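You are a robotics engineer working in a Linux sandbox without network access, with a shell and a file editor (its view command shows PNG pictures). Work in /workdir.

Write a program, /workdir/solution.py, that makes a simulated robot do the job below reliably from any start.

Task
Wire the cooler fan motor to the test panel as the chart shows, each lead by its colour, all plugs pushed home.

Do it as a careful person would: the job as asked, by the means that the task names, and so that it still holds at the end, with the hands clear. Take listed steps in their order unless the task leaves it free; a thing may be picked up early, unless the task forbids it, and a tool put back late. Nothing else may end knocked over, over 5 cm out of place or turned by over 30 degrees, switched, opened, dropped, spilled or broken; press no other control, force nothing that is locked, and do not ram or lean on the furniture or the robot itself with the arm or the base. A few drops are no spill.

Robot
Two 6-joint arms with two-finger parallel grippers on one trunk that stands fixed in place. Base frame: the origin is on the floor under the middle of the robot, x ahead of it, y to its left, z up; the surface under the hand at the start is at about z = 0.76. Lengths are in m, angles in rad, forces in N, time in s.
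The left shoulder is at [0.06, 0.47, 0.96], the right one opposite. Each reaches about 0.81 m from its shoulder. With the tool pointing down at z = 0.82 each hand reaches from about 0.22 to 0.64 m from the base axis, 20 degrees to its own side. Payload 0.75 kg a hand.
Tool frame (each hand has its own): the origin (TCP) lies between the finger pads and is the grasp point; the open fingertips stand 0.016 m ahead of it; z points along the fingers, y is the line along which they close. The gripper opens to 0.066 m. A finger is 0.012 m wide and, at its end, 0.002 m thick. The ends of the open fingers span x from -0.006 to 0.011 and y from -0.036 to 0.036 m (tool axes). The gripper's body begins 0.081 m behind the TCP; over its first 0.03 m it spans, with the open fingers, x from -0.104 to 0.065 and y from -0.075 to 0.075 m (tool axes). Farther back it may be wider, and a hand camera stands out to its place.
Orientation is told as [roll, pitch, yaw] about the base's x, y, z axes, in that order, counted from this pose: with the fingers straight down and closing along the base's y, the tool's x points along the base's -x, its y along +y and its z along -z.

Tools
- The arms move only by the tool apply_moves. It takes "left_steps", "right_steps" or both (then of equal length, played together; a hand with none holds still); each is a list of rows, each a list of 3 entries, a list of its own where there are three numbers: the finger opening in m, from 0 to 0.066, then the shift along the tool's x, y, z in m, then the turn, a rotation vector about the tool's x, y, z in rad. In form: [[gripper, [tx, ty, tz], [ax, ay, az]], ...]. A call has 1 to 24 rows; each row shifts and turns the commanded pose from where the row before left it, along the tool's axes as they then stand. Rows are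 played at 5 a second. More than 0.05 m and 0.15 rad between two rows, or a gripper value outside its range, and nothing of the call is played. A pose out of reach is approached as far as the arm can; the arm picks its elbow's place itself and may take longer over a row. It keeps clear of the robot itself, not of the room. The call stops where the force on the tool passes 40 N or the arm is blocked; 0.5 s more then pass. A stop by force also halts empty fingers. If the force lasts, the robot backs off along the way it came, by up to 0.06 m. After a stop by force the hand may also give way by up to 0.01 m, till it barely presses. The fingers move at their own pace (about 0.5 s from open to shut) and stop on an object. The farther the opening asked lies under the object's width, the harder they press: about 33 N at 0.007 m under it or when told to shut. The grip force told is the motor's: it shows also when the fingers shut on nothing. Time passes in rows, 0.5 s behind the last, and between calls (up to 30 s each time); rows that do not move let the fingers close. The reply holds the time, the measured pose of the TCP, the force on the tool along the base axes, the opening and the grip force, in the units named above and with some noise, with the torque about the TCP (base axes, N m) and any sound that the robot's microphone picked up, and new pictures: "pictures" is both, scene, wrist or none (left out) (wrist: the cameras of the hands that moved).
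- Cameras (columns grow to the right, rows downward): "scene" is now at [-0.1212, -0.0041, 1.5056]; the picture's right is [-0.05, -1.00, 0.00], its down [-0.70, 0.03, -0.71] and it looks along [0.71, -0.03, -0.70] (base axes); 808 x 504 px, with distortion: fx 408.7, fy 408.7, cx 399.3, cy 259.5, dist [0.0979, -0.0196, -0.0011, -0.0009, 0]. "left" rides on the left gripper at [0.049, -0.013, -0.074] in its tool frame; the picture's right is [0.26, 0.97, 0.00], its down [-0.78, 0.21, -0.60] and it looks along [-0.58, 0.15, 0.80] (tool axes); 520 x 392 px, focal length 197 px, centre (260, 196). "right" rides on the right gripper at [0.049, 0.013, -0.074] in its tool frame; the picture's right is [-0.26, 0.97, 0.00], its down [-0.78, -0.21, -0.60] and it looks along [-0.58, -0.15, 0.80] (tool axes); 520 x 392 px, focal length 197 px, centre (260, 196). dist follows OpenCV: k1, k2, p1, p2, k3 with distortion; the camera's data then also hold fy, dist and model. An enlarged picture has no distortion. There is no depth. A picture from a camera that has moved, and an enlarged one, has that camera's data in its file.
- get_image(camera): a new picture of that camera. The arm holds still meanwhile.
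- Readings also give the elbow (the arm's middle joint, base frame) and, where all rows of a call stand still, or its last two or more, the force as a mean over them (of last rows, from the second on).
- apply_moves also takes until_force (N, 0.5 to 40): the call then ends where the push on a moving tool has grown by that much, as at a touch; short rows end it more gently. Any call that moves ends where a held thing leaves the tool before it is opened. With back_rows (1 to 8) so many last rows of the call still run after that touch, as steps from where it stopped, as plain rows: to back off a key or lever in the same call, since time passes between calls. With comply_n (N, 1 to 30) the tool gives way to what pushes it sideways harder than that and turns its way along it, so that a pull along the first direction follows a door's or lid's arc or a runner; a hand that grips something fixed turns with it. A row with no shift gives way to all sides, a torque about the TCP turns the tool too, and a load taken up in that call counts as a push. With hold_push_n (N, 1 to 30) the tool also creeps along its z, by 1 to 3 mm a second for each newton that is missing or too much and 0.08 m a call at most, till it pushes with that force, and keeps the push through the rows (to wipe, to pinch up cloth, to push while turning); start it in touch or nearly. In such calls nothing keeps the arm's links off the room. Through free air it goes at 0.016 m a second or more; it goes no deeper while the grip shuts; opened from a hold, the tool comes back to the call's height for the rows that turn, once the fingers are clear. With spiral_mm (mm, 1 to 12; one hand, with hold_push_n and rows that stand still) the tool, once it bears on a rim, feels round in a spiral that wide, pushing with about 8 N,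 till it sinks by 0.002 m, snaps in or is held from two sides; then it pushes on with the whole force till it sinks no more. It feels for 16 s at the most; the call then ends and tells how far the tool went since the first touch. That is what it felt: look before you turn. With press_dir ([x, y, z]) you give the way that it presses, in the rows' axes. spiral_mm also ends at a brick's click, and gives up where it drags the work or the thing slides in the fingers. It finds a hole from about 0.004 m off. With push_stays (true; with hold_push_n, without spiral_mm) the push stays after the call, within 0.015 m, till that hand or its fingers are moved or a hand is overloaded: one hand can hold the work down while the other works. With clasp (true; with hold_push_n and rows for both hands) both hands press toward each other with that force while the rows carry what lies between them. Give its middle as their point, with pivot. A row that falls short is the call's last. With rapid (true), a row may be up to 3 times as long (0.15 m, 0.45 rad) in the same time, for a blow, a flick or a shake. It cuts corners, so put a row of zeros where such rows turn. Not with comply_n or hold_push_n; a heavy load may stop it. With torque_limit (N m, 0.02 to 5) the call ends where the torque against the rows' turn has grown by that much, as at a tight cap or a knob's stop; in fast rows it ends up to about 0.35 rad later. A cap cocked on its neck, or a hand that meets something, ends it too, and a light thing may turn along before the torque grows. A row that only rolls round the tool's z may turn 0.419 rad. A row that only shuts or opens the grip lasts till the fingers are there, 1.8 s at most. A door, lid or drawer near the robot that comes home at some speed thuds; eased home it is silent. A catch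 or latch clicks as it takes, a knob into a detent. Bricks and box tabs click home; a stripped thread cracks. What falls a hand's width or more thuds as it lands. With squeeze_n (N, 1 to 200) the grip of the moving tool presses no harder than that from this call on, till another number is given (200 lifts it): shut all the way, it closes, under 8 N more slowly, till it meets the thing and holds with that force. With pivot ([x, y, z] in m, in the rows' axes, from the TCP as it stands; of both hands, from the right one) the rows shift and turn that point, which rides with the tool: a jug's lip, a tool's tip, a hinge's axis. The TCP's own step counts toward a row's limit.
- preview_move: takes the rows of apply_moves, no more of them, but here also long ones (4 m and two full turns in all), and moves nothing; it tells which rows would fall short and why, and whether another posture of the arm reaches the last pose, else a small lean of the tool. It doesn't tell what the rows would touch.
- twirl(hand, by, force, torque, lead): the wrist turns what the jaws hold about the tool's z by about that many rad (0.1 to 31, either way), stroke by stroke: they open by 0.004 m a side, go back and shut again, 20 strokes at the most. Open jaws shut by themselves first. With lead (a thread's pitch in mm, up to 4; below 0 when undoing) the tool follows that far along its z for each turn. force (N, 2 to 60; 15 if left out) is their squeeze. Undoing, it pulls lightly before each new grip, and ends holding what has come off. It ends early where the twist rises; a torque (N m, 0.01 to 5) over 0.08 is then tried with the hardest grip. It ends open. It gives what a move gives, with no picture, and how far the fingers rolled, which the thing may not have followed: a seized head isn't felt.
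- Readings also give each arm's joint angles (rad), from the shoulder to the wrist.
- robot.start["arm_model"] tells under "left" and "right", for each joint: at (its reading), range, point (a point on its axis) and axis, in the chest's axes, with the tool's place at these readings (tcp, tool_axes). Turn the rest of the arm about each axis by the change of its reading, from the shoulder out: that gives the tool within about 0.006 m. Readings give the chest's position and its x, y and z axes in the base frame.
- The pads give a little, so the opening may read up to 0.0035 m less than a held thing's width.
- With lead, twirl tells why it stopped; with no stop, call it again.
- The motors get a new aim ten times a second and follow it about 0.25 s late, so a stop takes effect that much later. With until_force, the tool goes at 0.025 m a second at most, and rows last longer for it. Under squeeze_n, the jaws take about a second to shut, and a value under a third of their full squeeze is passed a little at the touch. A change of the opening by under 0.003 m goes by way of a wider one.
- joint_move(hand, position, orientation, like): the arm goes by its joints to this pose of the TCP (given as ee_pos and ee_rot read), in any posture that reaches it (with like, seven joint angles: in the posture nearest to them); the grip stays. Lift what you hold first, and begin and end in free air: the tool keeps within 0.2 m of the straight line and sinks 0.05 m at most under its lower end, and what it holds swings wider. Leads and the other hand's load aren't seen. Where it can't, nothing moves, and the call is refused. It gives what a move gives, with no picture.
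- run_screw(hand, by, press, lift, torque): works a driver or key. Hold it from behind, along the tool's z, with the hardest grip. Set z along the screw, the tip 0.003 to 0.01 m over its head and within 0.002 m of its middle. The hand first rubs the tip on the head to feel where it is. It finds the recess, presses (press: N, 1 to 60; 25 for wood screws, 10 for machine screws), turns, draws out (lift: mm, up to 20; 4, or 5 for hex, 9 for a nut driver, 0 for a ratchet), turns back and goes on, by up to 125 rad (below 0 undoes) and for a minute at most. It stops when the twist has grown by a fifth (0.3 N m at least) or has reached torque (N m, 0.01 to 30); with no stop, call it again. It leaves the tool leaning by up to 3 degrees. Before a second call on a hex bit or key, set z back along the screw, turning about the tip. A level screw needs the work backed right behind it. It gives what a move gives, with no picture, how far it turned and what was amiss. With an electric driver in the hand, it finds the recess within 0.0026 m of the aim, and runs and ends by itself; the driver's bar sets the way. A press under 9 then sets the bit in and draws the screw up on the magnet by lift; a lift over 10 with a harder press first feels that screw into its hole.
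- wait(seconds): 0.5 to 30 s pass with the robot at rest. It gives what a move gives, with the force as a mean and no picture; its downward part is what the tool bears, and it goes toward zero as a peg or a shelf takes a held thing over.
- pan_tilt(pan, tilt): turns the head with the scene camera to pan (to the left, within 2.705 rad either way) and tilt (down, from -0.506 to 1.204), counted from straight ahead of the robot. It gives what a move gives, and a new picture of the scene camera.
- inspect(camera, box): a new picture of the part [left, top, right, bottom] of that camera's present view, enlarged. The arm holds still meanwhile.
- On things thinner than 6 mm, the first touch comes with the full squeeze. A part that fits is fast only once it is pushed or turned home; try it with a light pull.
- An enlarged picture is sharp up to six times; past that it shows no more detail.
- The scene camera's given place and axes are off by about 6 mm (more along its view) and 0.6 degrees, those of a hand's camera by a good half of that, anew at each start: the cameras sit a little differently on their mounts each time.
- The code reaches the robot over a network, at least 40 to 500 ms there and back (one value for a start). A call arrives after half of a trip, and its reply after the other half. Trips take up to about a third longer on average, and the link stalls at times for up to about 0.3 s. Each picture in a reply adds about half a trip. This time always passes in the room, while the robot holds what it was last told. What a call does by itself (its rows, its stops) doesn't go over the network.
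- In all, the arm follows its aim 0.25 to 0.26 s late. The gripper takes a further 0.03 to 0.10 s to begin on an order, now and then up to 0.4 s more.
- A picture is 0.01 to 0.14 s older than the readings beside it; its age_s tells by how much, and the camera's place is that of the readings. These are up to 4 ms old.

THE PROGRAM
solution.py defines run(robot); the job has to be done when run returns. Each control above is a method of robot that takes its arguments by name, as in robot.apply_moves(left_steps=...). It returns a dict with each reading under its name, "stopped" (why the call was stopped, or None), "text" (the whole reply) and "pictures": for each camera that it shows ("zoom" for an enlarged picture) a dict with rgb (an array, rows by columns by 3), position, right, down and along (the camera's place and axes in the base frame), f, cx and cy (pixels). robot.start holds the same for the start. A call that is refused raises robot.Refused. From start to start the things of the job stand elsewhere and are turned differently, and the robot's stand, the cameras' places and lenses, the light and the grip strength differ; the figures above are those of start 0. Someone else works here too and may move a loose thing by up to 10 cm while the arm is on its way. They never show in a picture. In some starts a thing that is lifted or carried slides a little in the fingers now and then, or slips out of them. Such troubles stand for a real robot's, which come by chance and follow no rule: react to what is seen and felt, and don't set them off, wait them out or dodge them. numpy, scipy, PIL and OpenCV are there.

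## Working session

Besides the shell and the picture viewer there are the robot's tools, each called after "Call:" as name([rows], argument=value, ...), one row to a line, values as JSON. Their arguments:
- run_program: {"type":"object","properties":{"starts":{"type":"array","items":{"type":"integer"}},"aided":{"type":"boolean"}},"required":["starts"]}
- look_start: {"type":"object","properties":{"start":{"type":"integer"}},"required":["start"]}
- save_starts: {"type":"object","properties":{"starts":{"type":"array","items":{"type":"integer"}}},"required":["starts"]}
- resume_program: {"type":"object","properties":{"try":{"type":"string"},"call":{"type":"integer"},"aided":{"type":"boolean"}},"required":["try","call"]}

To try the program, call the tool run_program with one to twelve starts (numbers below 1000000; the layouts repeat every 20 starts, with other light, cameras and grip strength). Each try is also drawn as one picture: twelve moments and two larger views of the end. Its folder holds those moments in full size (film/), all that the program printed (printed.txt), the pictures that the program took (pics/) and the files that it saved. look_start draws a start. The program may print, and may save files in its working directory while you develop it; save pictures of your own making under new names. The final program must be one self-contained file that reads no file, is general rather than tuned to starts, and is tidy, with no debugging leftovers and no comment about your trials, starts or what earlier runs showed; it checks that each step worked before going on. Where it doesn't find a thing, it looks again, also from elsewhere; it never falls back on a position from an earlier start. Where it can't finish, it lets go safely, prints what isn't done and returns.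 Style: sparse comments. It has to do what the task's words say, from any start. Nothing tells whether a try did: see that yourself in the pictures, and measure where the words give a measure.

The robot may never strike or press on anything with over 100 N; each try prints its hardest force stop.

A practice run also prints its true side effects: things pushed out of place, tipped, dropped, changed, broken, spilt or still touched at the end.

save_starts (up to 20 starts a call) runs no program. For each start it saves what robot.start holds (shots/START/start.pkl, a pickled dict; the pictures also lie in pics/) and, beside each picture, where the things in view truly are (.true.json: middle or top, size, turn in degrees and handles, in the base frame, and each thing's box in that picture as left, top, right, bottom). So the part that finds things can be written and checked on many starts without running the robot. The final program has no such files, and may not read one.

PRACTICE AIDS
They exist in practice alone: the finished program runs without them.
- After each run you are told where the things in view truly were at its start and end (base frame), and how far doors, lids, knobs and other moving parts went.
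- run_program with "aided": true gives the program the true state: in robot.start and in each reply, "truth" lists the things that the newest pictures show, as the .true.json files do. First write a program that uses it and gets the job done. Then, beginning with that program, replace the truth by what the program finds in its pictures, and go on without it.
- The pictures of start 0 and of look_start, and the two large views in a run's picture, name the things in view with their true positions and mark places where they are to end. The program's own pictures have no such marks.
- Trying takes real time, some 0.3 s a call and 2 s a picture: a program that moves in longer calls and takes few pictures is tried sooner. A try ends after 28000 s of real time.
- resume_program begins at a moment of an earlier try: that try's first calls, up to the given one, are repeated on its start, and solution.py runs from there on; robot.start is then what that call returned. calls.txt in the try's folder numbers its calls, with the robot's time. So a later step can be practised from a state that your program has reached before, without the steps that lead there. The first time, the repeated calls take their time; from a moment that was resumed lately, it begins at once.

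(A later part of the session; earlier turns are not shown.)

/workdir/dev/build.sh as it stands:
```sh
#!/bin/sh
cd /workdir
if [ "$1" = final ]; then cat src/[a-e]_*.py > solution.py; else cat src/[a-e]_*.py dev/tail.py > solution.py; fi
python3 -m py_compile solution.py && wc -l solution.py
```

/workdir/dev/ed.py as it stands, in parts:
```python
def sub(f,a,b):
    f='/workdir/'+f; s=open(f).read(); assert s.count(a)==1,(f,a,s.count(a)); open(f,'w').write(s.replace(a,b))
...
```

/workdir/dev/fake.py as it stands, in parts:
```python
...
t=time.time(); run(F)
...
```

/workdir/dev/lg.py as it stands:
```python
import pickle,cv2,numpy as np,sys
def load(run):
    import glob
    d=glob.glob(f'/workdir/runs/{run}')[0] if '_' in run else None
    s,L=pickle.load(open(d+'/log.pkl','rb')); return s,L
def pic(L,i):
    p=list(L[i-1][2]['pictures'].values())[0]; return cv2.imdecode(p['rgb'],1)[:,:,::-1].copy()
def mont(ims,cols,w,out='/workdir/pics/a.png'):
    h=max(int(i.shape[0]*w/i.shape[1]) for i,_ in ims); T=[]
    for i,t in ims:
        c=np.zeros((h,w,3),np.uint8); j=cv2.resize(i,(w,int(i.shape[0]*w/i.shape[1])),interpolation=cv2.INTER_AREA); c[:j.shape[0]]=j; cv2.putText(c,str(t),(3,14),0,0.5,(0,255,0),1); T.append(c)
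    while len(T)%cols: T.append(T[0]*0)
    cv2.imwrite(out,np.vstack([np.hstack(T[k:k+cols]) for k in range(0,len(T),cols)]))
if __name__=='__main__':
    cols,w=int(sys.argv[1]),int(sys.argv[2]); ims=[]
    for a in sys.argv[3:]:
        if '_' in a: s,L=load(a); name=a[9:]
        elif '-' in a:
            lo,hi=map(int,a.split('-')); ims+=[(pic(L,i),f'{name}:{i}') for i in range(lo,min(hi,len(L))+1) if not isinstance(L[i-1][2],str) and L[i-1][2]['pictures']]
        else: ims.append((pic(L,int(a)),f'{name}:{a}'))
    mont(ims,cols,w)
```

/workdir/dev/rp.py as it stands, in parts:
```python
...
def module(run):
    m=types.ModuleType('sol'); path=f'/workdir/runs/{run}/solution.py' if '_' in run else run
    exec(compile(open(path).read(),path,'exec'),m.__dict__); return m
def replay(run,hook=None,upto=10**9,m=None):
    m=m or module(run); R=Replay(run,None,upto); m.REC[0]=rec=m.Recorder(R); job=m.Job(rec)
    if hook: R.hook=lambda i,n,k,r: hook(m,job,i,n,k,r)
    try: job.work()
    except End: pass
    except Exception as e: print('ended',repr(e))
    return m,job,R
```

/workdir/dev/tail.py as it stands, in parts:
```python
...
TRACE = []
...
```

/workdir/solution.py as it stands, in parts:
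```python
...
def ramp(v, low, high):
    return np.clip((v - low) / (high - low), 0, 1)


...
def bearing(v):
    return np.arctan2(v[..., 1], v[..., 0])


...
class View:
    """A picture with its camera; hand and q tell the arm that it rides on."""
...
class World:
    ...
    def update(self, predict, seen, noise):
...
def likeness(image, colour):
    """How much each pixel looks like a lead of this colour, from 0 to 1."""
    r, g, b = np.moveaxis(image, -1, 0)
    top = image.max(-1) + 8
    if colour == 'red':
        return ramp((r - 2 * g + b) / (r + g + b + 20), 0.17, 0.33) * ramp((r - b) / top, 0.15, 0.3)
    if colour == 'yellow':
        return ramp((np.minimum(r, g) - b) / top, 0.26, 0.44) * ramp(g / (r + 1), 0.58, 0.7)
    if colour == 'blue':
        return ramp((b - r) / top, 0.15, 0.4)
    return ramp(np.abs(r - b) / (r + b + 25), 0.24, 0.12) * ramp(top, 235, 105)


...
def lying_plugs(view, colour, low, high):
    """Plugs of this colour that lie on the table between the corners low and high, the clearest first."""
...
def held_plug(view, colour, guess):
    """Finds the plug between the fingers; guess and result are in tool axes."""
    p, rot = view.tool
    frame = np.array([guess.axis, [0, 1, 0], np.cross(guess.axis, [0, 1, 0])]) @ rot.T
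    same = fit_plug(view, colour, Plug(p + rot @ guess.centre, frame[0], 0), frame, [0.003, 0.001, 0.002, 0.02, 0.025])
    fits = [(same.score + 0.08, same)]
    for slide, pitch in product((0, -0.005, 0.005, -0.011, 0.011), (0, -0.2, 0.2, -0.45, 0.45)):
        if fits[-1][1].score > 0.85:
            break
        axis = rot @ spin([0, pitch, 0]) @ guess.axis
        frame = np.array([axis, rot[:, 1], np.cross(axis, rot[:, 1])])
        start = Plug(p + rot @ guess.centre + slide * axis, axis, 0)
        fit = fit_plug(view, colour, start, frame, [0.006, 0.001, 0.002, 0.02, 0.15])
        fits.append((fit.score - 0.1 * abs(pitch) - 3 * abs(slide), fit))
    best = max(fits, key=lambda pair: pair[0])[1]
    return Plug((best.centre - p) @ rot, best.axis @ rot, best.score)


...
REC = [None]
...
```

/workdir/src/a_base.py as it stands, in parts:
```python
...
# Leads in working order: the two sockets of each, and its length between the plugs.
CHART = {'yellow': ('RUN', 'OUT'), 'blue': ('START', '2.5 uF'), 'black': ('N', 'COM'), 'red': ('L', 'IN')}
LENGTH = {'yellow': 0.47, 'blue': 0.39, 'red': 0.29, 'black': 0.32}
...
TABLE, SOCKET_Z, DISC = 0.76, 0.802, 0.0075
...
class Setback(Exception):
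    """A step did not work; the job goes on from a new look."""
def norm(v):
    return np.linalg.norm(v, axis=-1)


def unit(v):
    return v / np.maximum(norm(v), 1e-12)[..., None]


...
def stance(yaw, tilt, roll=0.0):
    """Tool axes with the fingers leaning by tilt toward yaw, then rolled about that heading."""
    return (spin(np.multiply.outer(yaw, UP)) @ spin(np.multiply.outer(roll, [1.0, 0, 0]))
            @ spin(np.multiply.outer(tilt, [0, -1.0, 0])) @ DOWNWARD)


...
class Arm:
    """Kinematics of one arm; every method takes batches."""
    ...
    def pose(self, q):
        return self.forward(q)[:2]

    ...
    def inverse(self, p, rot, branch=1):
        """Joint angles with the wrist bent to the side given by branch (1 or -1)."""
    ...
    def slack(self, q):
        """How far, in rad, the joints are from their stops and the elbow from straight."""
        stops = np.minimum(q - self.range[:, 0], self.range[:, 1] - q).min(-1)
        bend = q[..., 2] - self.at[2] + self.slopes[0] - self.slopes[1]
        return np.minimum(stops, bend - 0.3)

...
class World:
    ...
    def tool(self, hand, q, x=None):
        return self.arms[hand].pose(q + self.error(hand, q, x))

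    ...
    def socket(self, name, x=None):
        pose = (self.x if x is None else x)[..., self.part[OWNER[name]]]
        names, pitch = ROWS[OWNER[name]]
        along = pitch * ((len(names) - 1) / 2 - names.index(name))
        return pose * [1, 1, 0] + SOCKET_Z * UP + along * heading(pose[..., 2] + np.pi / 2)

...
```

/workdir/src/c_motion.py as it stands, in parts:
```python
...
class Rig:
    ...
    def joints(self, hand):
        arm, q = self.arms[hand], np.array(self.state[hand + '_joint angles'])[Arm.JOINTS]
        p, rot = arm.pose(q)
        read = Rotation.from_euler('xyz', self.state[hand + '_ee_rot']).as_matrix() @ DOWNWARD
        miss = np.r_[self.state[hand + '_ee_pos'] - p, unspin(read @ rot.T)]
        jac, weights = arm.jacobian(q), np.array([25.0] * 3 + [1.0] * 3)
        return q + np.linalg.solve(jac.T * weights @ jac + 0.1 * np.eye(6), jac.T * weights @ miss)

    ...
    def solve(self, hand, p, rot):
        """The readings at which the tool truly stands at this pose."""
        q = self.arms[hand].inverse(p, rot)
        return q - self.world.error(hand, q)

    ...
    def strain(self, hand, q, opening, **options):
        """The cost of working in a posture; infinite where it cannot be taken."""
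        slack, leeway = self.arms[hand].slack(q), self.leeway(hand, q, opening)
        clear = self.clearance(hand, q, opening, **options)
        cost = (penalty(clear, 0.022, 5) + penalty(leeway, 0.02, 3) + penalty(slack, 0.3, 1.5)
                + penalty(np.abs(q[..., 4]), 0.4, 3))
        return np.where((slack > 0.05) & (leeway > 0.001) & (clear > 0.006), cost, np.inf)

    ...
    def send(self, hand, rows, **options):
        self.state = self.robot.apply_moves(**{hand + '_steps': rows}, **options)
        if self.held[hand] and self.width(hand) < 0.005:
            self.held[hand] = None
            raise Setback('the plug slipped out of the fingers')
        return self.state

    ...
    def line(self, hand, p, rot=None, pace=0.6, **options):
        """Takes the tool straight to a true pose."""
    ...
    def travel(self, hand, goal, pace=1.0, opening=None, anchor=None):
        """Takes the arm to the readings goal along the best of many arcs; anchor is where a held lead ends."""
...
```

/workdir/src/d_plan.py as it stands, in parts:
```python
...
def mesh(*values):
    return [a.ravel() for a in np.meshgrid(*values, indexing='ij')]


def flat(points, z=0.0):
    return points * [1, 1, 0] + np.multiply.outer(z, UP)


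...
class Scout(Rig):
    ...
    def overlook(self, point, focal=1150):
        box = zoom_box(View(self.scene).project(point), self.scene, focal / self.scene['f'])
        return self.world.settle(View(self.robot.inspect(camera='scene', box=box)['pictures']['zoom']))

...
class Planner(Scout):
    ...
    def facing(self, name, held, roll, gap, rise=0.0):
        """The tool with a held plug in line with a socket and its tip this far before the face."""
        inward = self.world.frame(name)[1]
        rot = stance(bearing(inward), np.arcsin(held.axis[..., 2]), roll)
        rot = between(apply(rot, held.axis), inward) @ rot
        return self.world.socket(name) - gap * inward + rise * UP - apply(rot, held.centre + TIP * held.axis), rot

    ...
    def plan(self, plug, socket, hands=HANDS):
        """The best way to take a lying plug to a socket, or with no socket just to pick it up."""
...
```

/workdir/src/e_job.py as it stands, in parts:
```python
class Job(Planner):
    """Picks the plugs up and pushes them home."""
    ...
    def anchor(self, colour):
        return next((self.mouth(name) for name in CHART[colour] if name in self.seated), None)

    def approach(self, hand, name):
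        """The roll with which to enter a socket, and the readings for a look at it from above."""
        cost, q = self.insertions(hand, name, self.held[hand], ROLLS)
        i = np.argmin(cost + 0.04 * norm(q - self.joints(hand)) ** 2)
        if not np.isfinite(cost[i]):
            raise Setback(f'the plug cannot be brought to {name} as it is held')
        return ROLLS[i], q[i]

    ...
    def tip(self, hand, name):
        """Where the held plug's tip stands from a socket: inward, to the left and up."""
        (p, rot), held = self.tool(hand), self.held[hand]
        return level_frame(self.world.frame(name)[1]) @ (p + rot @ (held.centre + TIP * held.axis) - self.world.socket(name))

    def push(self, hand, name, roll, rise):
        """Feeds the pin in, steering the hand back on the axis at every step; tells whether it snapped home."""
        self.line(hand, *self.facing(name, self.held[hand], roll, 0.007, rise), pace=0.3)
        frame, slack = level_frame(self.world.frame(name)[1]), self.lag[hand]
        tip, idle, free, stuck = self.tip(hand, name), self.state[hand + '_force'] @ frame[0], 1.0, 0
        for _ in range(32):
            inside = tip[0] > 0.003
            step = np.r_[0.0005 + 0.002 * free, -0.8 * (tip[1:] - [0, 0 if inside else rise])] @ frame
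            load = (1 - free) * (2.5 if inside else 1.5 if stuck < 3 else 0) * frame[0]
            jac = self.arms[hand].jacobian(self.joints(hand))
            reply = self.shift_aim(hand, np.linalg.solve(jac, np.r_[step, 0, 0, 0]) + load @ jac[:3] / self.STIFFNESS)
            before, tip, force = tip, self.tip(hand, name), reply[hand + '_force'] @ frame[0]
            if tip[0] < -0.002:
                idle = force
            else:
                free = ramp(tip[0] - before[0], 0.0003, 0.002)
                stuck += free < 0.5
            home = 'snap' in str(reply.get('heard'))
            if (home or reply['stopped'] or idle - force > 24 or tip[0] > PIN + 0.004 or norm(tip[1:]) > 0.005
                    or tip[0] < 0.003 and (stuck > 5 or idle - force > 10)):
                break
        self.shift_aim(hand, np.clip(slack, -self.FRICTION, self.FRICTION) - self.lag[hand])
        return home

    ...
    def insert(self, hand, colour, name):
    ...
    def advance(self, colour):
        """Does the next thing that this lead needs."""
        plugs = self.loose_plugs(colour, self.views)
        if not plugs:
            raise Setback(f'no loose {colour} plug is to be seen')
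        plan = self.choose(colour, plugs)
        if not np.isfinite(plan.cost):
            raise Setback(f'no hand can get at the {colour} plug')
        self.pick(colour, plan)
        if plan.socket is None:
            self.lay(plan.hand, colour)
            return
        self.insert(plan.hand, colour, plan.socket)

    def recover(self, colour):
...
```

```bash
cd /workdir; cat dev/rp.py dev/ed.py; cat > dev/h1.py <<'E'
import sys,pickle; sys.path.insert(0,'/workdir')
import numpy as np, solution as S
st=pickle.load(open('/workdir/shots/0/start.pkl','rb'))
a=S.Arm(st,'left'); print(a.upper,a.fore,a.hand,a.shoulder,a.range.round(2).tolist())
for p in ([.25,0.0,1.31],[.4,0.0,1.31],[.25,-.07,1.31],[.4,0.08,1.31],[.25,0.0,1.23],[.4,0,1.23],[.3,.35,1.31],[.45,.35,1.23]):
    print(p)
    for tilt in (30,50,70,90,110):
        ok=[y for y in range(-100,41,10) if a.slack(q:=a.inverse(np.array(p),S.stance(np.radians(y),np.radians(tilt))))>0.1 and S.norm(a.pose(q)[0]-p)<0.002]
        print('   tilt',tilt,(ok[0],ok[-1],len(ok)) if ok else None,end='')
    print()
E
cd dev; python3 h1.py
```

```text
import sys; sys.path.insert(0,'/workdir/dev')
from lg import *
import glob, types
class End(BaseException): pass
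class Replay:
    class Refused(Exception): pass
    def __init__(s,run,hook=None,upto=10**9):
        s.start,s.L=load(run); s.i=0; s.hook=hook; s.upto=upto
    def __getattr__(s,name):
        def call(**k):
            if s.i>=min(len(s.L),s.upto): raise End
            n,kk,r=s.L[s.i]; s.i+=1
            if n!=name: print('replay diverged at',s.i,n,name); raise End
            if isinstance(r,str): raise s.Refused(r)
            r=dict(r,pictures={c:dict(p,rgb=cv2.imdecode(p['rgb'],1)) for c,p in r.get('pictures',{}).items()})
            if s.hook: s.hook(s.i,n,kk,r)
            return r
        return call
def module(run):
    m=types.ModuleType('sol'); path=f'/workdir/runs/{run}/solution.py' if '_' in run else run
    exec(compile(open(path).read(),path,'exec'),m.__dict__); return m
def replay(run,hook=None,upto=10**9,m=None):
    m=m or module(run); R=Replay(run,None,upto); m.REC[0]=rec=m.Recorder(R); job=m.Job(rec)
    if hook: R.hook=lambda i,n,k,r: hook(m,job,i,n,k,r)
    try: job.work()
    except End: pass
    except Exception as e: print('ended',repr(e))
    return m,job,R
def sub(f,a,b):
    f='/workdir/'+f; s=open(f).read(); assert s.count(a)==1,(f,a,s.count(a)); open(f,'w').write(s.replace(a,b))
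def cut(f,a,b,new):
    f='/workdir/'+f; s=open(f).read(); i=s.index(a); j=s.index(b,i) if b else len(s); open(f,'w').write(s[:i]+new+s[j:])
A,B,C,D,E='src/a_base.py','src/b_vision.py','src/c_motion.py','src/d_plan.py','src/e_job.py'
0.30582135308051983 0.30000376664302064 0.19972566184644375 [0.0598 0.4701 0.9602] [[-3.05, 3.05], [-1.82, 1.22], [0.03, 3.11], [-3.05, 3.05], [-1.83, 2.2], [-3.05, 3.05]]
[0.25, 0.0, 1.31]
   tilt 30 None   tilt 50 None   tilt 70 (-100, -20, 9)   tilt 90 (-100, 0, 11)   tilt 110 (-100, 10, 11)
[0.4, 0.0, 1.31]
   tilt 30 None   tilt 50 None   tilt 70 (-80, -30, 6)   tilt 90 (-100, -10, 10)   tilt 110 (-100, 0, 11)
[0.25, -0.07, 1.31]
   tilt 30 None   tilt 50 None   tilt 70 (-100, -50, 6)   tilt 90 (-100, -20, 9)   tilt 110 (-100, -10, 9)
[0.4, 0.08, 1.31]
   tilt 30 None   tilt 50 None   tilt 70 (-90, 0, 10)   tilt 90 (-100, 10, 12)   tilt 110 (-100, 30, 13)
[0.25, 0.0, 1.23]
   tilt 30 None   tilt 50 (-100, -20, 9)   tilt 70 (-100, 0, 11)   tilt 90 (-100, 10, 12)   tilt 110 (-100, 20, 12)
[0.4, 0, 1.23]
   tilt 30 None   tilt 50 (-70, -40, 4)   tilt 70 (-100, -10, 10)   tilt 90 (-100, 10, 12)   tilt 110 (-100, 10, 11)
[0.3, 0.35, 1.31]
   tilt 30 (-70, 20, 10)   tilt 50 (-90, 40, 14)   tilt 70 (-100, 40, 15)   tilt 90 (-100, 40, 15)   tilt 110 (-100, 40, 15)
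[0.45, 0.35, 1.23]
   tilt 30 (-90, 40, 14)   tilt 50 (-100, 40, 15)   tilt 70 (-100, 40, 15)   tilt 90 (-100, 40, 15)   tilt 110 (-100, 40, 14)
```

```bash
cd /workdir; python3 dev/lg.py 3 520 013_start2 118 013_start13 170-172 013_start12 283 285 013_start2 171
```

```text
Traceback (most recent call last):
  File "/workdir/dev/lg.py", line 20, in <module>
    else: ims.append((pic(L,int(a)),f'{name}:{a}'))
                      ~~~^^^^^^^^^^
  File "/workdir/dev/lg.py", line 7, in pic
    p=list(L[i-1][2]['pictures'].values())[0]; return cv2.imdecode(p['rgb'],1)[:,:,::-1].copy()
      ~~~~~~~~~~~~~~~~~~~~~~~~~~~~~~~~~~~~^^^
IndexError: list index out of range
```

View /workdir/pics/a.png

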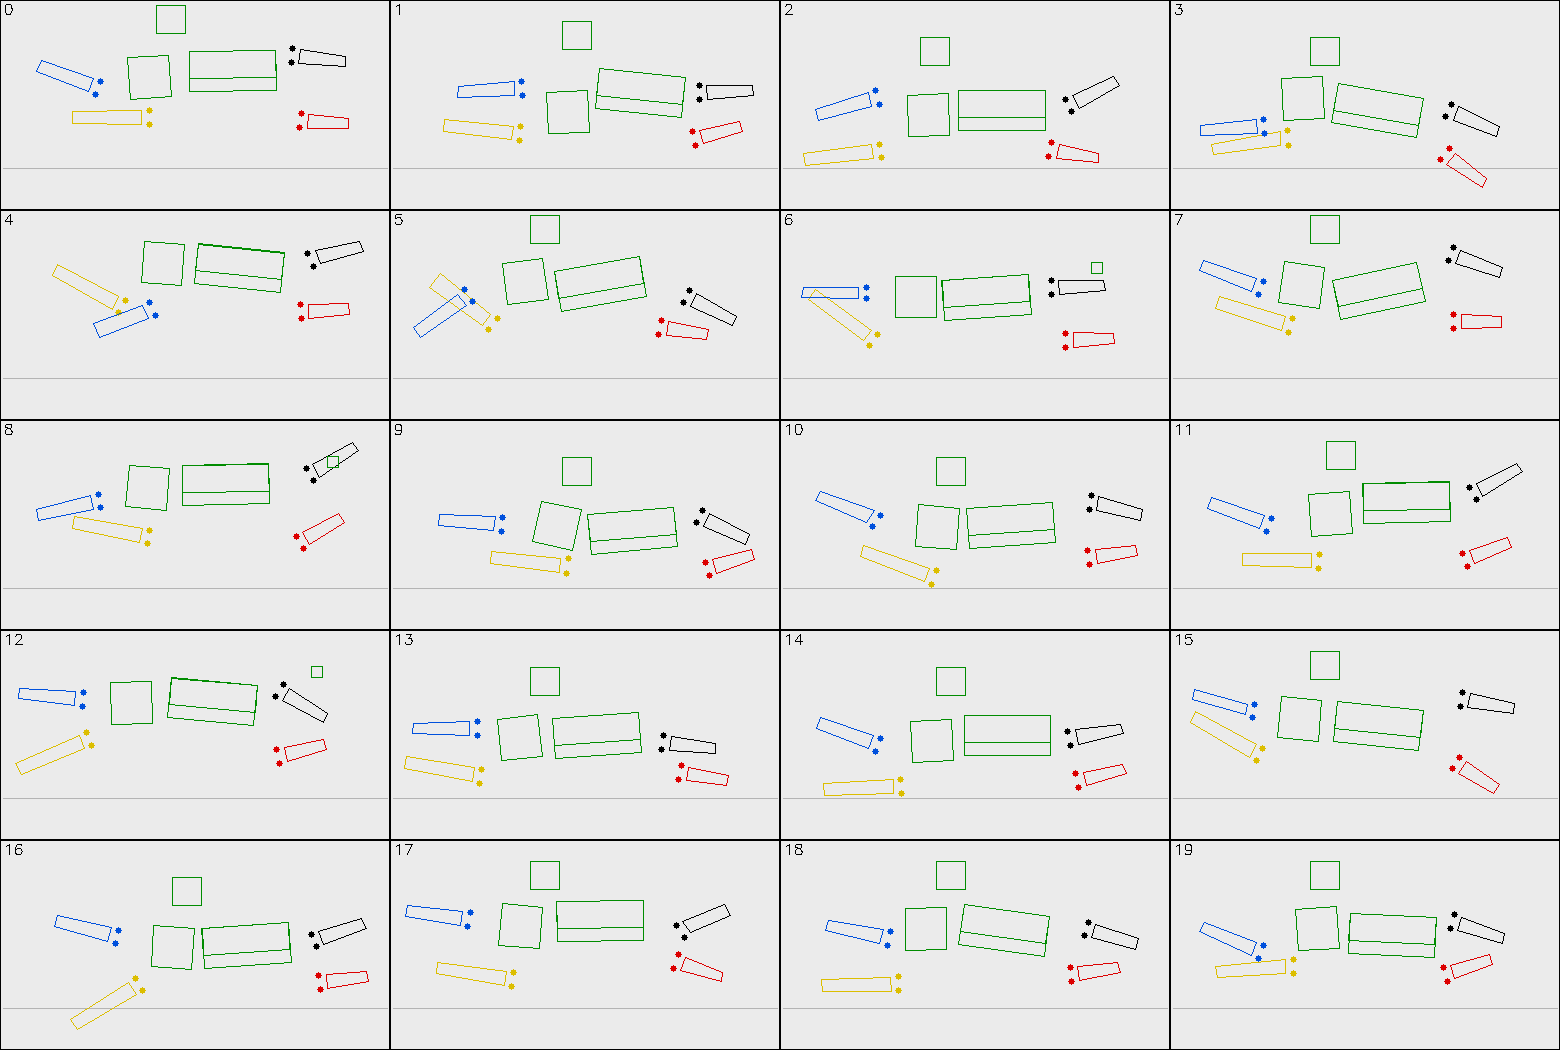

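```bash
cd /workdir; python3 dev/lg.py 3 480 013_start2 116-118 013_start13 169-172 013_start12 282-285 && echo ok
```

```text
ok
```

View /workdir/pics/a.png

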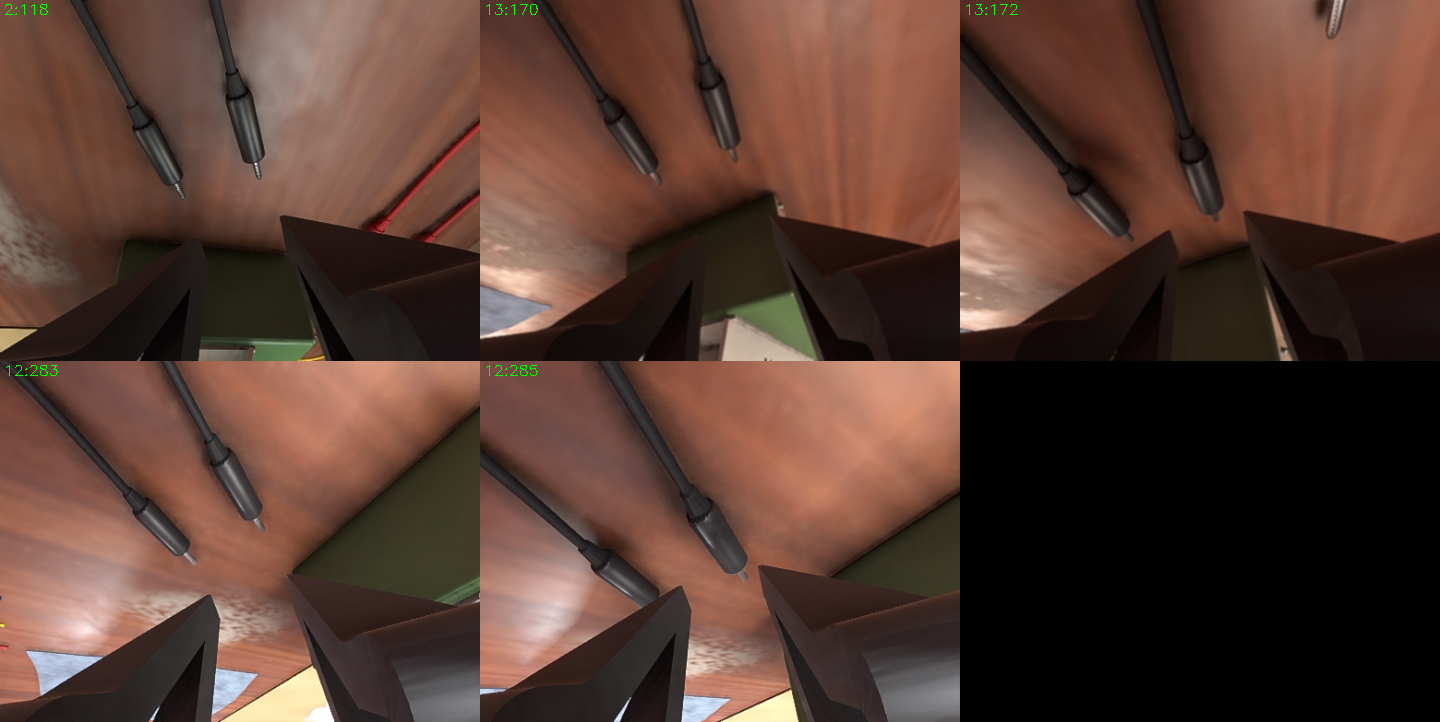

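```bash
cd /workdir; cat > dev/b1.py <<'E'
import sys; sys.path.insert(0,'/workdir')
from lg import *
import solution as S
from solution import ramp
def new(image, scale):
    r, g, b = np.moveaxis(image, -1, 0)
    size = min(int(0.045*scale) | 1, 255)
    r0, _, b0 = np.moveaxis(cv2.medianBlur(image.astype(np.uint8), size).astype(np.float32), -1, 0)
    tint, usual = (r - b) / (r + b + 25), (r0 - b0) / (r0 + b0 + 25)
    dark = ramp(r / (r0 + 1), 0.7, 0.45) * ramp(tint - usual*0.5, 0.12, 0.04)
    grey = ramp(tint - 0.5*usual, 0.03, -0.04) * ramp(usual, 0.1, 0.2) * ramp(r / (r0+1), 1.3, 0.9)
    return np.maximum(dark, grey)
ims=[]
for run,ii in (('013_start2',[118]),('013_start13',[170,172]),('013_start12',[285]),('013_start0',[305])):
    s,L=load(run)
    for i in ii:
        im=pic(L,i); rgb=cv2.GaussianBlur(im[:,:,::-1].astype(np.float32),(0,0),.7)
        a=S.likeness(rgb,'black'); b=new(rgb,2600)
        ims.append((np.dstack([a,b,b]).clip(0,1).__mul__(255).astype(np.uint8),i))
        if i==172: print(rgb[205,260],rgb[195,258],rgb[200,290],rgb[200,235],rgb[205,150])
s,L=load('013_start2'); im=pic(L,115); rgb=cv2.GaussianBlur(im[:,:,::-1].astype(np.float32),(0,0),.7); a=S.likeness(rgb,'black'); b=new(rgb,1200); ims.append((np.dstack([a,b,b]).clip(0,1).__mul__(255).astype(np.uint8),i))
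mont(ims,3,420)
E
cd dev; python3 b1.py
```

```text
[50.3137 42.3483 39.9659] [50.1342 42.5051 40.1686] [109.8636  64.3763  49.1033] [113.4758  66.019   50.0633] [21.148  11.9312 10.092 ]
```

View /workdir/pics/a.png

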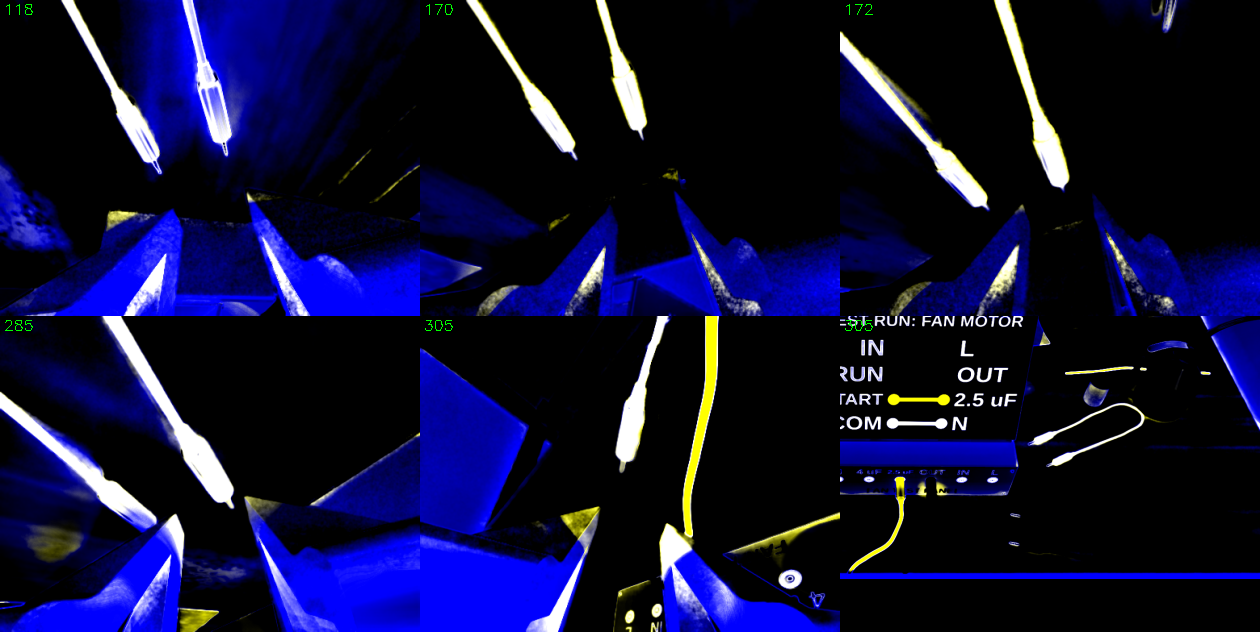

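```bash
cd /workdir/dev; cat > e7.py <<'E'
from ed import *
sub(B,"""    return ramp(np.abs(r - b) / (r + b + 25), 0.24, 0.12) * ramp(top, 235, 105)
""","""    tint = (r - b) / (r + b + 25)
    if colour == 'grey':
        return ramp(np.abs(tint), 0.24, 0.12) * ramp(top, 235, 105)
    r0, _, b0 = np.moveaxis(cv2.medianBlur(image.astype(np.uint8), 91).astype(np.float32), -1, 0)
    usual, shade = (r0 - b0) / (r0 + b0 + 25), r / (r0 + 1)
    dark = ramp(shade, 0.7, 0.45) * ramp(tint - usual / 2, 0.12, 0.04)
    shiny = ramp(shade, 1.3, 0.9) * ramp(tint - usual / 2, 0.03, -0.04) * ramp(usual, 0.1, 0.2)
    return np.maximum(dark, shiny) * ramp(tint, -0.25, -0.15)
""")
sub(B,"""    p, rot = view.tool
    frame = np.array([guess.axis""","""    p, rot = view.tool
    colour = 'grey' if colour == 'black' else colour
    frame = np.array([guess.axis""")
E
python3 e7.py; ./build.sh; cat > ds.py <<'E'
# collects lying_plugs calls of runs into dev/lying.pkl
import sys,pickle,os; from rp import *
out=pickle.load(open('lying.pkl','rb')) if os.path.exists('lying.pkl') else {}
for run in sys.argv[1:]:
    m=module(run); f=m.lying_plugs; rows=[]; truth=[None]
    def g(view,colour,low,high):
        r=f(view,colour,low,high)
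        if view.hand and colour=='black' or r and colour=='black':
            d=dict(view.__dict__,masks={},image=cv2.imencode('.png',view.image.astype(np.uint8))[1]); rows.append((len(m.REC[0].log),d,colour,low,high,[tuple(p) for p in r]))
        return r
    m.lying_plugs=g
    replay(run,m=m); out[run]=rows; print(run,len(rows))
pickle.dump(out,open('lying.pkl','wb'))
E
time python3 ds.py 013_start2 013_start13 013_start12 013_start0 2>&1 | grep start; cat > b2.py <<'E'
import sys,pickle; sys.path.insert(0,'/workdir')
import solution as S, numpy as np, cv2
D=pickle.load(open('lying.pkl','rb'))
for run,rows in D.items():
    for i,d,c,lo,hi,old in rows:
        v=S.View.__new__(S.View); v.__dict__.update(d); v.image=cv2.imdecode(d['image'],1).astype(np.float32); v.masks={}
        r=S.lying_plugs(v,c,lo,hi)
        f=lambda ps:' '.join('(%.1f %.1f %d|%.2f)'%(p[0][0]*1e3,p[0][1]*1e3,np.degrees(S.bearing(p[1])),p[2]) for p in ps if p[2]>.5)
        print(run[9:],i,v.hand,f(old)[:100],'=>',f(r)[:100])
E
python3 b2.py | awk '!s[$1 $3 substr($4,1,3) substr($5,1,4)]++ || $3!="None"'
```

```text
1396 solution.py
013_start2 11
013_start13 12
013_start12 14
013_start0 17
2 115 None (431.5 -286.8 116|0.93) (392.1 -306.3 -63|0.69) (461.1 -128.0 -87|0.67) (460.3 -67.3 90|0.64) (397.8 => (431.5 -286.8 116|0.97) (392.0 -306.6 -63|0.69) (460.5 -67.3 90|0.65) (460.9 -128.0 -88|0.65) (624.4
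2 115 None (708.5 454.5 69|0.57) (397.7 181.3 90|0.54) => 
2 115 None (392.2 -306.5 116|0.95) (431.5 -286.6 117|0.93) (461.0 -127.9 -88|0.66) (460.3 -67.3 90|0.63) => (392.0 -306.3 116|0.98) (431.4 -286.7 117|0.95) (460.8 -127.9 -88|0.65) (460.5 -67.3 89|0.64) (624.5
2 118 right  => (391.0 -307.8 116|0.81)
2 123 None (708.1 453.7 70|0.56) => 
2 126 right  => (390.9 -307.9 116|0.80)
2 134 right  => (391.0 -307.7 116|0.81)
13 168 None (367.7 -242.6 82|0.92) (411.5 -247.9 82|0.89) (481.8 -77.0 -84|0.67) (476.8 -17.0 94|0.63) => (367.6 -242.5 82|0.96) (411.5 -247.9 82|0.93) (481.7 -77.0 -84|0.66) (476.8 -16.9 93|0.63) (343.2 22
13 170 right (368.1 -244.4 83|0.79) => (368.1 -244.3 83|0.91)
13 172 right  => (368.2 -245.1 82|0.75)
13 180 right (368.3 -244.3 82|0.80) => (368.3 -244.2 83|0.90)
13 182 right  => (367.8 -245.2 82|0.74)
13 190 right (368.0 -244.8 82|0.75) => (368.0 -244.7 83|0.88)
13 192 right  => (367.9 -244.9 82|0.76)
12 281 None (561.9 -279.4 58|0.90) (524.1 -256.4 58|0.89) (590.9 -93.8 -94|0.64) (598.8 -32.7 78|0.55) => (561.9 -279.4 58|0.94) (524.0 -256.4 57|0.92) (597.3 -32.8 83|0.66) (591.2 -93.8 -94|0.64) (539.4 84
12 283 right (523.2 -257.3 58|0.90) => (523.2 -257.3 58|0.93)
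12 285 right (522.9 -257.3 58|0.89) => (523.0 -257.3 58|0.90)
12 318 None (301.3 -13.0 -63|0.91) (459.8 162.4 1|0.81) (590.7 -94.0 -94|0.64) (265.4 78.2 104|0.58) => (301.2 -13.0 -63|0.92) (459.8 162.4 1|0.85) (597.1 -33.0 83|0.64) (591.0 -94.0 -94|0.63) (539.1 84.0
12 320 left (301.6 -12.9 -62|0.87) => (301.3 -12.6 -62|0.82)
12 322 left (301.7 -12.7 -63|0.89) => (301.8 -12.8 -62|0.83)
12 388 None (412.3 59.2 -14|0.95) (460.4 162.4 0|0.79) (610.6 -25.9 76|0.66) (597.2 -85.3 -102|0.60) => (412.3 59.2 -14|0.97) (460.4 162.4 0|0.84) (610.7 -25.9 76|0.66)
12 388 None (412.3 59.1 -14|0.94) (460.4 162.3 1|0.84) (537.4 236.2 89|0.53) => (412.4 59.1 -14|0.96) (460.4 162.3 0|0.84)
12 388 None (610.6 -26.0 76|0.65) (597.2 -85.4 -103|0.60) => 
12 390 left (411.6 58.9 -14|0.91) => (411.6 58.9 -14|0.93)
12 392 left (412.1 59.1 -14|0.89) => (412.0 59.2 -14|0.83)
0 243 None (579.7 -305.4 83|0.93) (595.3 -163.3 -86|0.66) (535.6 -303.6 -97|0.64) (592.8 -102.9 92|0.63) => (536.1 -299.7 83|0.97) (579.4 -305.6 82|0.93) (595.3 -163.3 -86|0.66) (592.6 -102.9 92|0.64) (523.6 
0 245 right (538.3 -299.6 82|0.92) => (538.3 -299.9 82|0.93)
0 247 right (538.3 -300.3 82|0.92) => (538.2 -300.8 82|0.86)
0 263 None (318.3 32.5 0|0.95) (306.8 -80.7 -33|0.86) (595.4 -163.4 -86|0.66) (592.8 -103.0 92|0.63) => (318.3 32.5 0|0.95) (307.2 -81.0 -33|0.90) (595.3 -163.4 -86|0.66) (592.6 -103.0 92|0.64) (261.4 197
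0 263 None (318.4 32.6 0|0.97) => (318.4 32.6 0|0.94) (523.7 14.3 -178|0.56) (301.2 30.7 -168|0.55)
0 263 None (306.9 -80.9 -33|0.86) (595.3 -163.4 -86|0.65) (592.8 -103.0 92|0.63) (318.6 32.6 0|0.57) => (307.2 -80.9 -33|0.93) (595.3 -163.4 -86|0.65) (592.6 -103.0 92|0.64) (262.8 -54.1 102|0.60) (662.4 
0 265 left (318.3 32.2 0|0.98) => (318.2 32.2 0|0.96)
0 267 left (318.1 32.3 0|0.98) => (318.0 32.4 0|0.94)
0 303 None (305.8 -77.1 -60|0.91) (445.2 102.4 3|0.78) (595.4 -163.4 -86|0.66) (592.8 -103.0 92|0.63) => (305.9 -77.1 -60|0.92) (445.2 102.4 4|0.88) (595.4 -163.4 -86|0.66) (592.6 -103.0 92|0.64)
0 303 None (445.2 102.5 4|0.82) => (445.3 102.5 4|0.86) (261.6 474.6 -101|0.61) (523.6 14.1 -178|0.57)
0 305 left (305.1 -76.4 -58|0.81) => (305.1 -76.4 -58|0.83)
0 307 left (305.4 -76.6 -57|0.81) => (305.4 -76.5 -57|0.81)
0 327 None (408.3 -11.1 -8|0.93) (445.2 102.4 3|0.77) (584.7 -69.8 72|0.66) (569.2 -128.8 -100|0.62) => (408.3 -11.0 -9|0.98) (445.2 102.4 4|0.87) (584.8 -69.8 72|0.63) (262.4 197.7 -91|0.57) (259.9 101.3
real	5m1.658s
user	4m41.931s
sys	0m12.748s
```

```bash
cd /workdir/dev; cat > e8.py <<'E'
from ed import *
sub(A,"""{'yellow': ('RUN', 'OUT'), 'blue': ('START', '2.5 uF'), 'black': ('N', 'COM'), 'red': ('L', 'IN')}""","""{'yellow': ('OUT', 'RUN'), 'blue': ('2.5 uF', 'START'), 'black': ('COM', 'N'), 'red': ('L', 'IN')}""")
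sub(E,"""            step = np.r_[0.0005 + 0.002 * free, -0.8 * (tip[1:] - [0, 0 if inside else rise])] @ frame
""","""            astray = tip[1:] - np.clip(tip[1:], -0.0015, 0.0015) if inside else tip[1:] - [0, rise]
            step = np.r_[0.0005 + 0.002 * free, -0.8 * astray] @ frame
""")
sub(E,"""    def approach(self""","""    def aloft(self, hand, point, yaw):
        \"\"\"The readings for holding a plug high over a point, heading as nearly along yaw as the arm allows.\"\"\"
        turn, tilt = mesh(np.radians(np.arange(-90, 91, 10)), np.radians(np.arange(30, 101, 10)))
        q = self.solve(hand, point, stance(yaw + turn, tilt))
        cost = self.strain(hand, q, 0.01) + 2 * turn ** 2 + (tilt - 1.3) ** 2 + 0.2 * norm(q - self.joints(hand)) ** 2
        if not np.isfinite(cost.min()):
            raise Setback(f'the {hand} arm cannot lift the lead clear')
        return q[cost.argmin()]

    def hang(self, hand, colour, name):
        \"\"\"Carries a lead hanging free, and sets its other plug down before the sockets.\"\"\"
        top = TABLE + LENGTH[colour] + 0.08
        p, rot = self.tool(hand)
        ahead = unit(flat(rot @ self.held[hand].axis))
        self.line(hand, flat(p - 0.07 * ahead, TABLE + 0.17), pace=1.0)
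        self.travel(hand, self.aloft(hand, flat(p - 0.07 * ahead, top), bearing(ahead)))
        self.peek(hand, colour, 'lifted')
        if colour == 'black':
            spot = (self.world.socket('COM') * 0.7 + 0.3 * self.world.socket('N'))
        else:
            spot = self.world.socket('4 uF' if colour == 'blue' else '2.5 uF')
            spot[1] = max(spot[1], -0.05)
        inward = self.world.frame('panel')[1]
        spot = spot - 0.04 * inward
        self.travel(hand, self.aloft(hand, flat(spot, top), bearing(inward)), pace=0.6)
        self.send(hand, [[0.0, [0, 0, 0], [0, 0, 0]]] * 8)
        self.peek(hand, colour, 'hanging')
        way = unit(flat(self.world.socket(name) - 0.15 * inward - spot))
        self.travel(hand, self.aloft(hand, flat(spot + 0.04 * way, top - 0.09), bearing(inward)), pace=0.5)
        self.peek(hand, colour, 'touch')
        self.travel(hand, self.aloft(hand, flat(spot + 0.16 * way, top - 0.15), bearing(inward)), pace=0.5)
        self.peek(hand, colour, 'laid')
        self.travel(hand, self.solve(hand, *self.facing(name, self.held[hand], 0.0, 0.06, 0.13)), pace=0.5)
        self.peek(hand, colour, 'waiting')

    def approach(self""")
sub(E,"""        self.insert(plan.hand, colour, plan.socket)
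""","""        if colour != 'red' and self.anchor(colour) is None:
            self.hang(plan.hand, colour, plan.socket)
        self.insert(plan.hand, colour, plan.socket)
""")
E
python3 e8.py; cat >> tail.py <<'E'
def peek(self, hand, colour, tag):
    self.overlook(np.array([0.3, 0.08, 0.86]), 760)
    T = [t for t in REC[0].log[-1][2].get('truth', []) if t['name'] == colour + ' banana plug']
    p, rot = self.tool(hand)
    TRACE.append('%4d   PEEK %s tcp (%d,%d,%d) yaw %d tilt %d ' % (len(REC[0].log), tag, *(1e3 * (p - [0, 0, .76])), np.degrees(bearing(rot @ [-1, 0, 1])), np.degrees(np.arccos(-rot[2, 2]))) + ' '.join('(%d,%d,%d|%d|%d)' % (*(1e3 * (np.array(t['centre']) - [0, 0, .76])), t['tilt'], t['yaw']) for t in T if norm(np.array(t['centre']) - p) > 0.03))
Job.peek = peek
E
./build.sh; sed -n 1,60p fake.py
```

```text
1440 solution.py
"""Kinematic stand-in with perfect perception, to shake out errors in the motion logic."""
import sys,pickle,time,json,glob; import numpy as np
exec(open('solution.py').read())
class Fake:
    replay=True
    class Refused(Exception): pass
    def __init__(s,n):
        s.start=pickle.load(open(f'shots/{n}/start.pkl','rb')); s.arms={h:Arm(s.start,h) for h in HANDS}
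        s.q={h:s.arms[h].at.copy() for h in HANDS}; s.w={h:0.066 for h in HANDS}; s.t=0; s.path=[]
    def reply(s,stopped=None,**k):
        r=dict(stopped=stopped,text='',pictures={},**k)
        for h in HANDS:
            p,R=s.arms[h].pose(s.q[h]); r[h+'_ee_pos']=p; r[h+'_ee_rot']=Rotation.from_matrix(R@DOWNWARD).as_euler('xyz'); r[h+'_joint angles']=np.insert(s.q[h],2,0); r[h+'_gripper_width']=s.w[h]
        return r
    def apply_moves(s,**k):
        for h in HANDS:
            rows=k.get(h+'_steps',[]); assert len(rows)<=24
            for g,t,a in rows:
                assert norm(np.array(t))<=0.05 and norm(np.array(a))<=0.15
                p,R=s.arms[h].pose(s.q[h]); p=p+R@t; R=R@spin(a); s.q[h]=s.arms[h].nearest(p,R,s.q[h]); s.w[h]=max(g,0.0101); s.t+=0.2; s.path.append((h,s.q[h],s.w[h]))
                if 'until_force' in k and p[2]<0.779: return s.reply('touch')
        s.t+=0.8
        return s.reply(heard='snap' if 'hold_push_n' in k else None)
n=int(sys.argv[1]); F=Fake(n); TT={}
for f in glob.glob(f'shots/{n}/pics/*true.json'):
    for t in json.load(open(f))['things']: TT[(t['name'],tuple(t['centre']))]=t
PL={c:[] for c in CHART}; POSE={}
for (nm,c),t in TT.items():
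    for u,nn,dep in(('panel','fan test panel',0.0625),('motor','cooler fan motor',0.065)):
        if nm==nn: yaw=np.radians(t['yaw']+90); POSE[u]=[*(np.array(c)-dep*heading(yaw))[:2],yaw]
    if 'banana' in nm:
        col=nm.split()[0]; ax=heading(np.radians(t['yaw']+(-90 if col in('yellow','blue') else 90))); PL[col].append(Plug(np.array(c)-0.002*ax,ax,1))
class T(TableMap):
    def __init__(s,job):
        xs, ys = (np.arange(a, b, s.CELL) for a, b in zip(s.LOW, s.HIGH)); s.grid = np.stack(np.meshgrid(xs, ys, TABLE + 0.002, indexing='ij'), -1)[:, :, 0]
        s.bare=(s.grid[...,0]>max(0.21,POSE['panel'][0]-0.17)); s.leads={'red':~np.ones_like(s.bare)}
    def may_be_filled(s,p): return np.zeros(p.shape[:-1],bool)
def look(s):
    for h in HANDS: s.park(h)
    for u in POSE: s.world.reset(u,POSE[u])
    s.located=True; s.table=T(s); J[0]=s
J=[None]
Job.look=look; Job.glance=lambda s,h:None; Job.sight=lambda s,v,l:{k:0 for k in OWNER}; fingertip=lambda v,s:(0,0,0); World.settle=lambda s,v:v
Job.loose_plugs=lambda s,c,v:list(PL[c])
def spot(s,h,c,p,r):
    PL[c]=[x for x in PL[c] if x is not p]; return p
Job.spot=spot; Job.examine=lambda s,h,c:None
def aim(s,hand,colour,name,roll,gap,reach): s.line(hand,*s.facing(name,s.held[hand],roll,gap)); return True
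Job.aim=aim
_d=Job.dangle; _h=Job.hang; LAST=[0]
def dangle(s,h,p,l): LAST[0]=p; _d(s,h,p,l); TRACE.append('      q %s'%s.joints(h))
def hang(s,c,plan,plugs): _h(s,c,plan,plugs); PL[c]=[Plug(flat(LAST[0],0.7657),unit(flat(LAST[0]-s.mouth(plan.socket))),1)]
Job.dangle=dangle; Job.hang=hang; Rig.FRICTION=Rig.FRICTION*0.01
t=time.time(); run(F)
if len(sys.argv)>2: print('\n'.join(x for x in TRACE if any(k in x for k in('choose','dangle',' q ','approach','SETB'))))
j=J[0]; j.seated=set(); C=np.array([(j.clearance(h,q,w,close=True),j.leeway(h,q,w),j.arms[h].slack(q),abs(q[4])) for h,q,w in F.path])
print(n,'sim %.0f s cpu %.0f'%(F.t,time.time()-t),'calls',len(REC[0].log),'min clear,leeway,slack,q5',C.min(0),C.argmin(0),len(C))
```

```bash
cd /workdir/runs; grep -l "def dangle" */solution.py; for d in $(grep -l "def dangle" */solution.py | xargs -n1 dirname); do echo == $d; grep -h "hang\|dangle\|SETBACK\|!" $d/trace.txt | cut -c1-150 | head -8; done
```

```text
009_start0/solution.py
009_start12/solution.py
009_start2/solution.py
== 009_start0
== 009_start12
== 009_start2grep: 009_start0/trace.txt: No such file or directory
grep: 009_start12/trace.txt: No such file or directory
grep: 009_start2/trace.txt: No such file or directory
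```

```bash
cd /workdir/runs; ls 009_start0 010_start0; for d in 009_start0 009_start12 009_start2; do echo == $d; grep -h "hang\|dangle\|SETBACK\|choose" $d/printed.txt | cut -c1-150 | head -8; done; awk '/def dangle/,/def approach/' 009_start0/solution.py | head -70
```

```text
009_start0:
calls.txt
film
film.png
pics
printed.txt
solution.py

010_start0:
calls.txt
film
film.png
log.pkl
pics
printed.txt
solution.py
trace.txt
== 009_start0
== 009_start12
== 009_start2
    def dangle(self, hand, point, later):
        """Takes the held plug to where its wire hangs down from this point."""
        held = self.held[hand]
        yaw, tilt = mesh(np.radians(np.arange(-180, 180, 15)), np.radians(np.arange(10, 95, 12)))
        rot = stance(yaw, tilt)
        q = self.solve(hand, point - rot @ (held.centre - 0.04 * held.axis), rot)
        cost = self.strain(hand, q, 0.01) + 0.4 * norm(q - self.joints(hand)) ** 2 + 0.2 * norm(q - later) ** 2
        if np.isfinite(cost.min()):
            self.travel(hand, q[cost.argmin()], pace=0.6)

    def hang(self, colour, plan, plugs):
        """Peels the whole lead off the table and lowers its free plug onto an open place."""
        hand, length, mouth = plan.hand, LENGTH[colour], self.mouth(plan.socket)
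        last = CHART[colour][1 - CHART[colour].index(plan.socket)]
        centres, cost = self.spots()
        away = flat(centres - mouth)
        cost += self.onward(centres, bearing(away), last) + penalty(norm(away), 0.15, 12) + penalty(length - norm(away), 0.13, 30)
        spot = centres[cost.argmin()]
        other = next((plug.centre for plug in plugs if plug is not plan.plug), plan.plug.centre)
        loop = (plan.plug.centre + other) / 2 - 0.25 * length * plan.plug.axis
        later = self.approach(hand, plan.socket)[1]
        for point, height in ((loop, 0.55 * length), (other, length + 0.1), (spot, length + 0.1), (spot, length + 0.03)):
            self.dangle(hand, flat(point, TABLE + height), later)

    def lay(self, hand, colour):
        """Puts the held plug down where it can be taken to its socket."""
        held, free = self.held[hand], [name for name in CHART[colour] if name not in self.seated]
        anchor, here = self.anchor(colour), self.tool(hand)[0]
        centres, cost = self.spots()
        cost += 5 * norm(centres - here)
        if anchor is not None:
            cost += penalty(LENGTH[colour] - norm(centres - anchor), 0.13, 30)
        index, yaw = mesh(np.argsort(cost)[:120], np.radians(np.arange(-150, 151, 30)))
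        tilt = np.clip(np.arcsin(held.axis[2]), 0.1, 0.7)
        own, q = self.grasps(hand, centres[index], yaw, tilt + 0 * yaw)
        cost = cost[index] + own + 0.2 * norm(q - self.joints(hand)) ** 2
        few = np.argsort(cost)[:500]
        i = few[np.argmin(cost[few] + np.minimum(self.onward(centres[index[few]], yaw[few], free[0]), 20))]
        if np.isfinite(cost[i]):
            self.travel(hand, q[i], anchor=anchor)
            self.touch_down(hand, *grasp_pose(centres[index[i]], yaw[i], tilt))
        self.let_go(hand)

    def let_go(self, hand, opening=JAW):
        self.grip(hand, opening)
        p, rot = self.tool(hand)
        self.line(hand, p - 0.03 * rot[:, 2] + 0.025 * UP)

    def anchor(self, colour):
        return next((self.mouth(name) for name in CHART[colour] if name in self.seated), None)

    def approach(self, hand, name):
```

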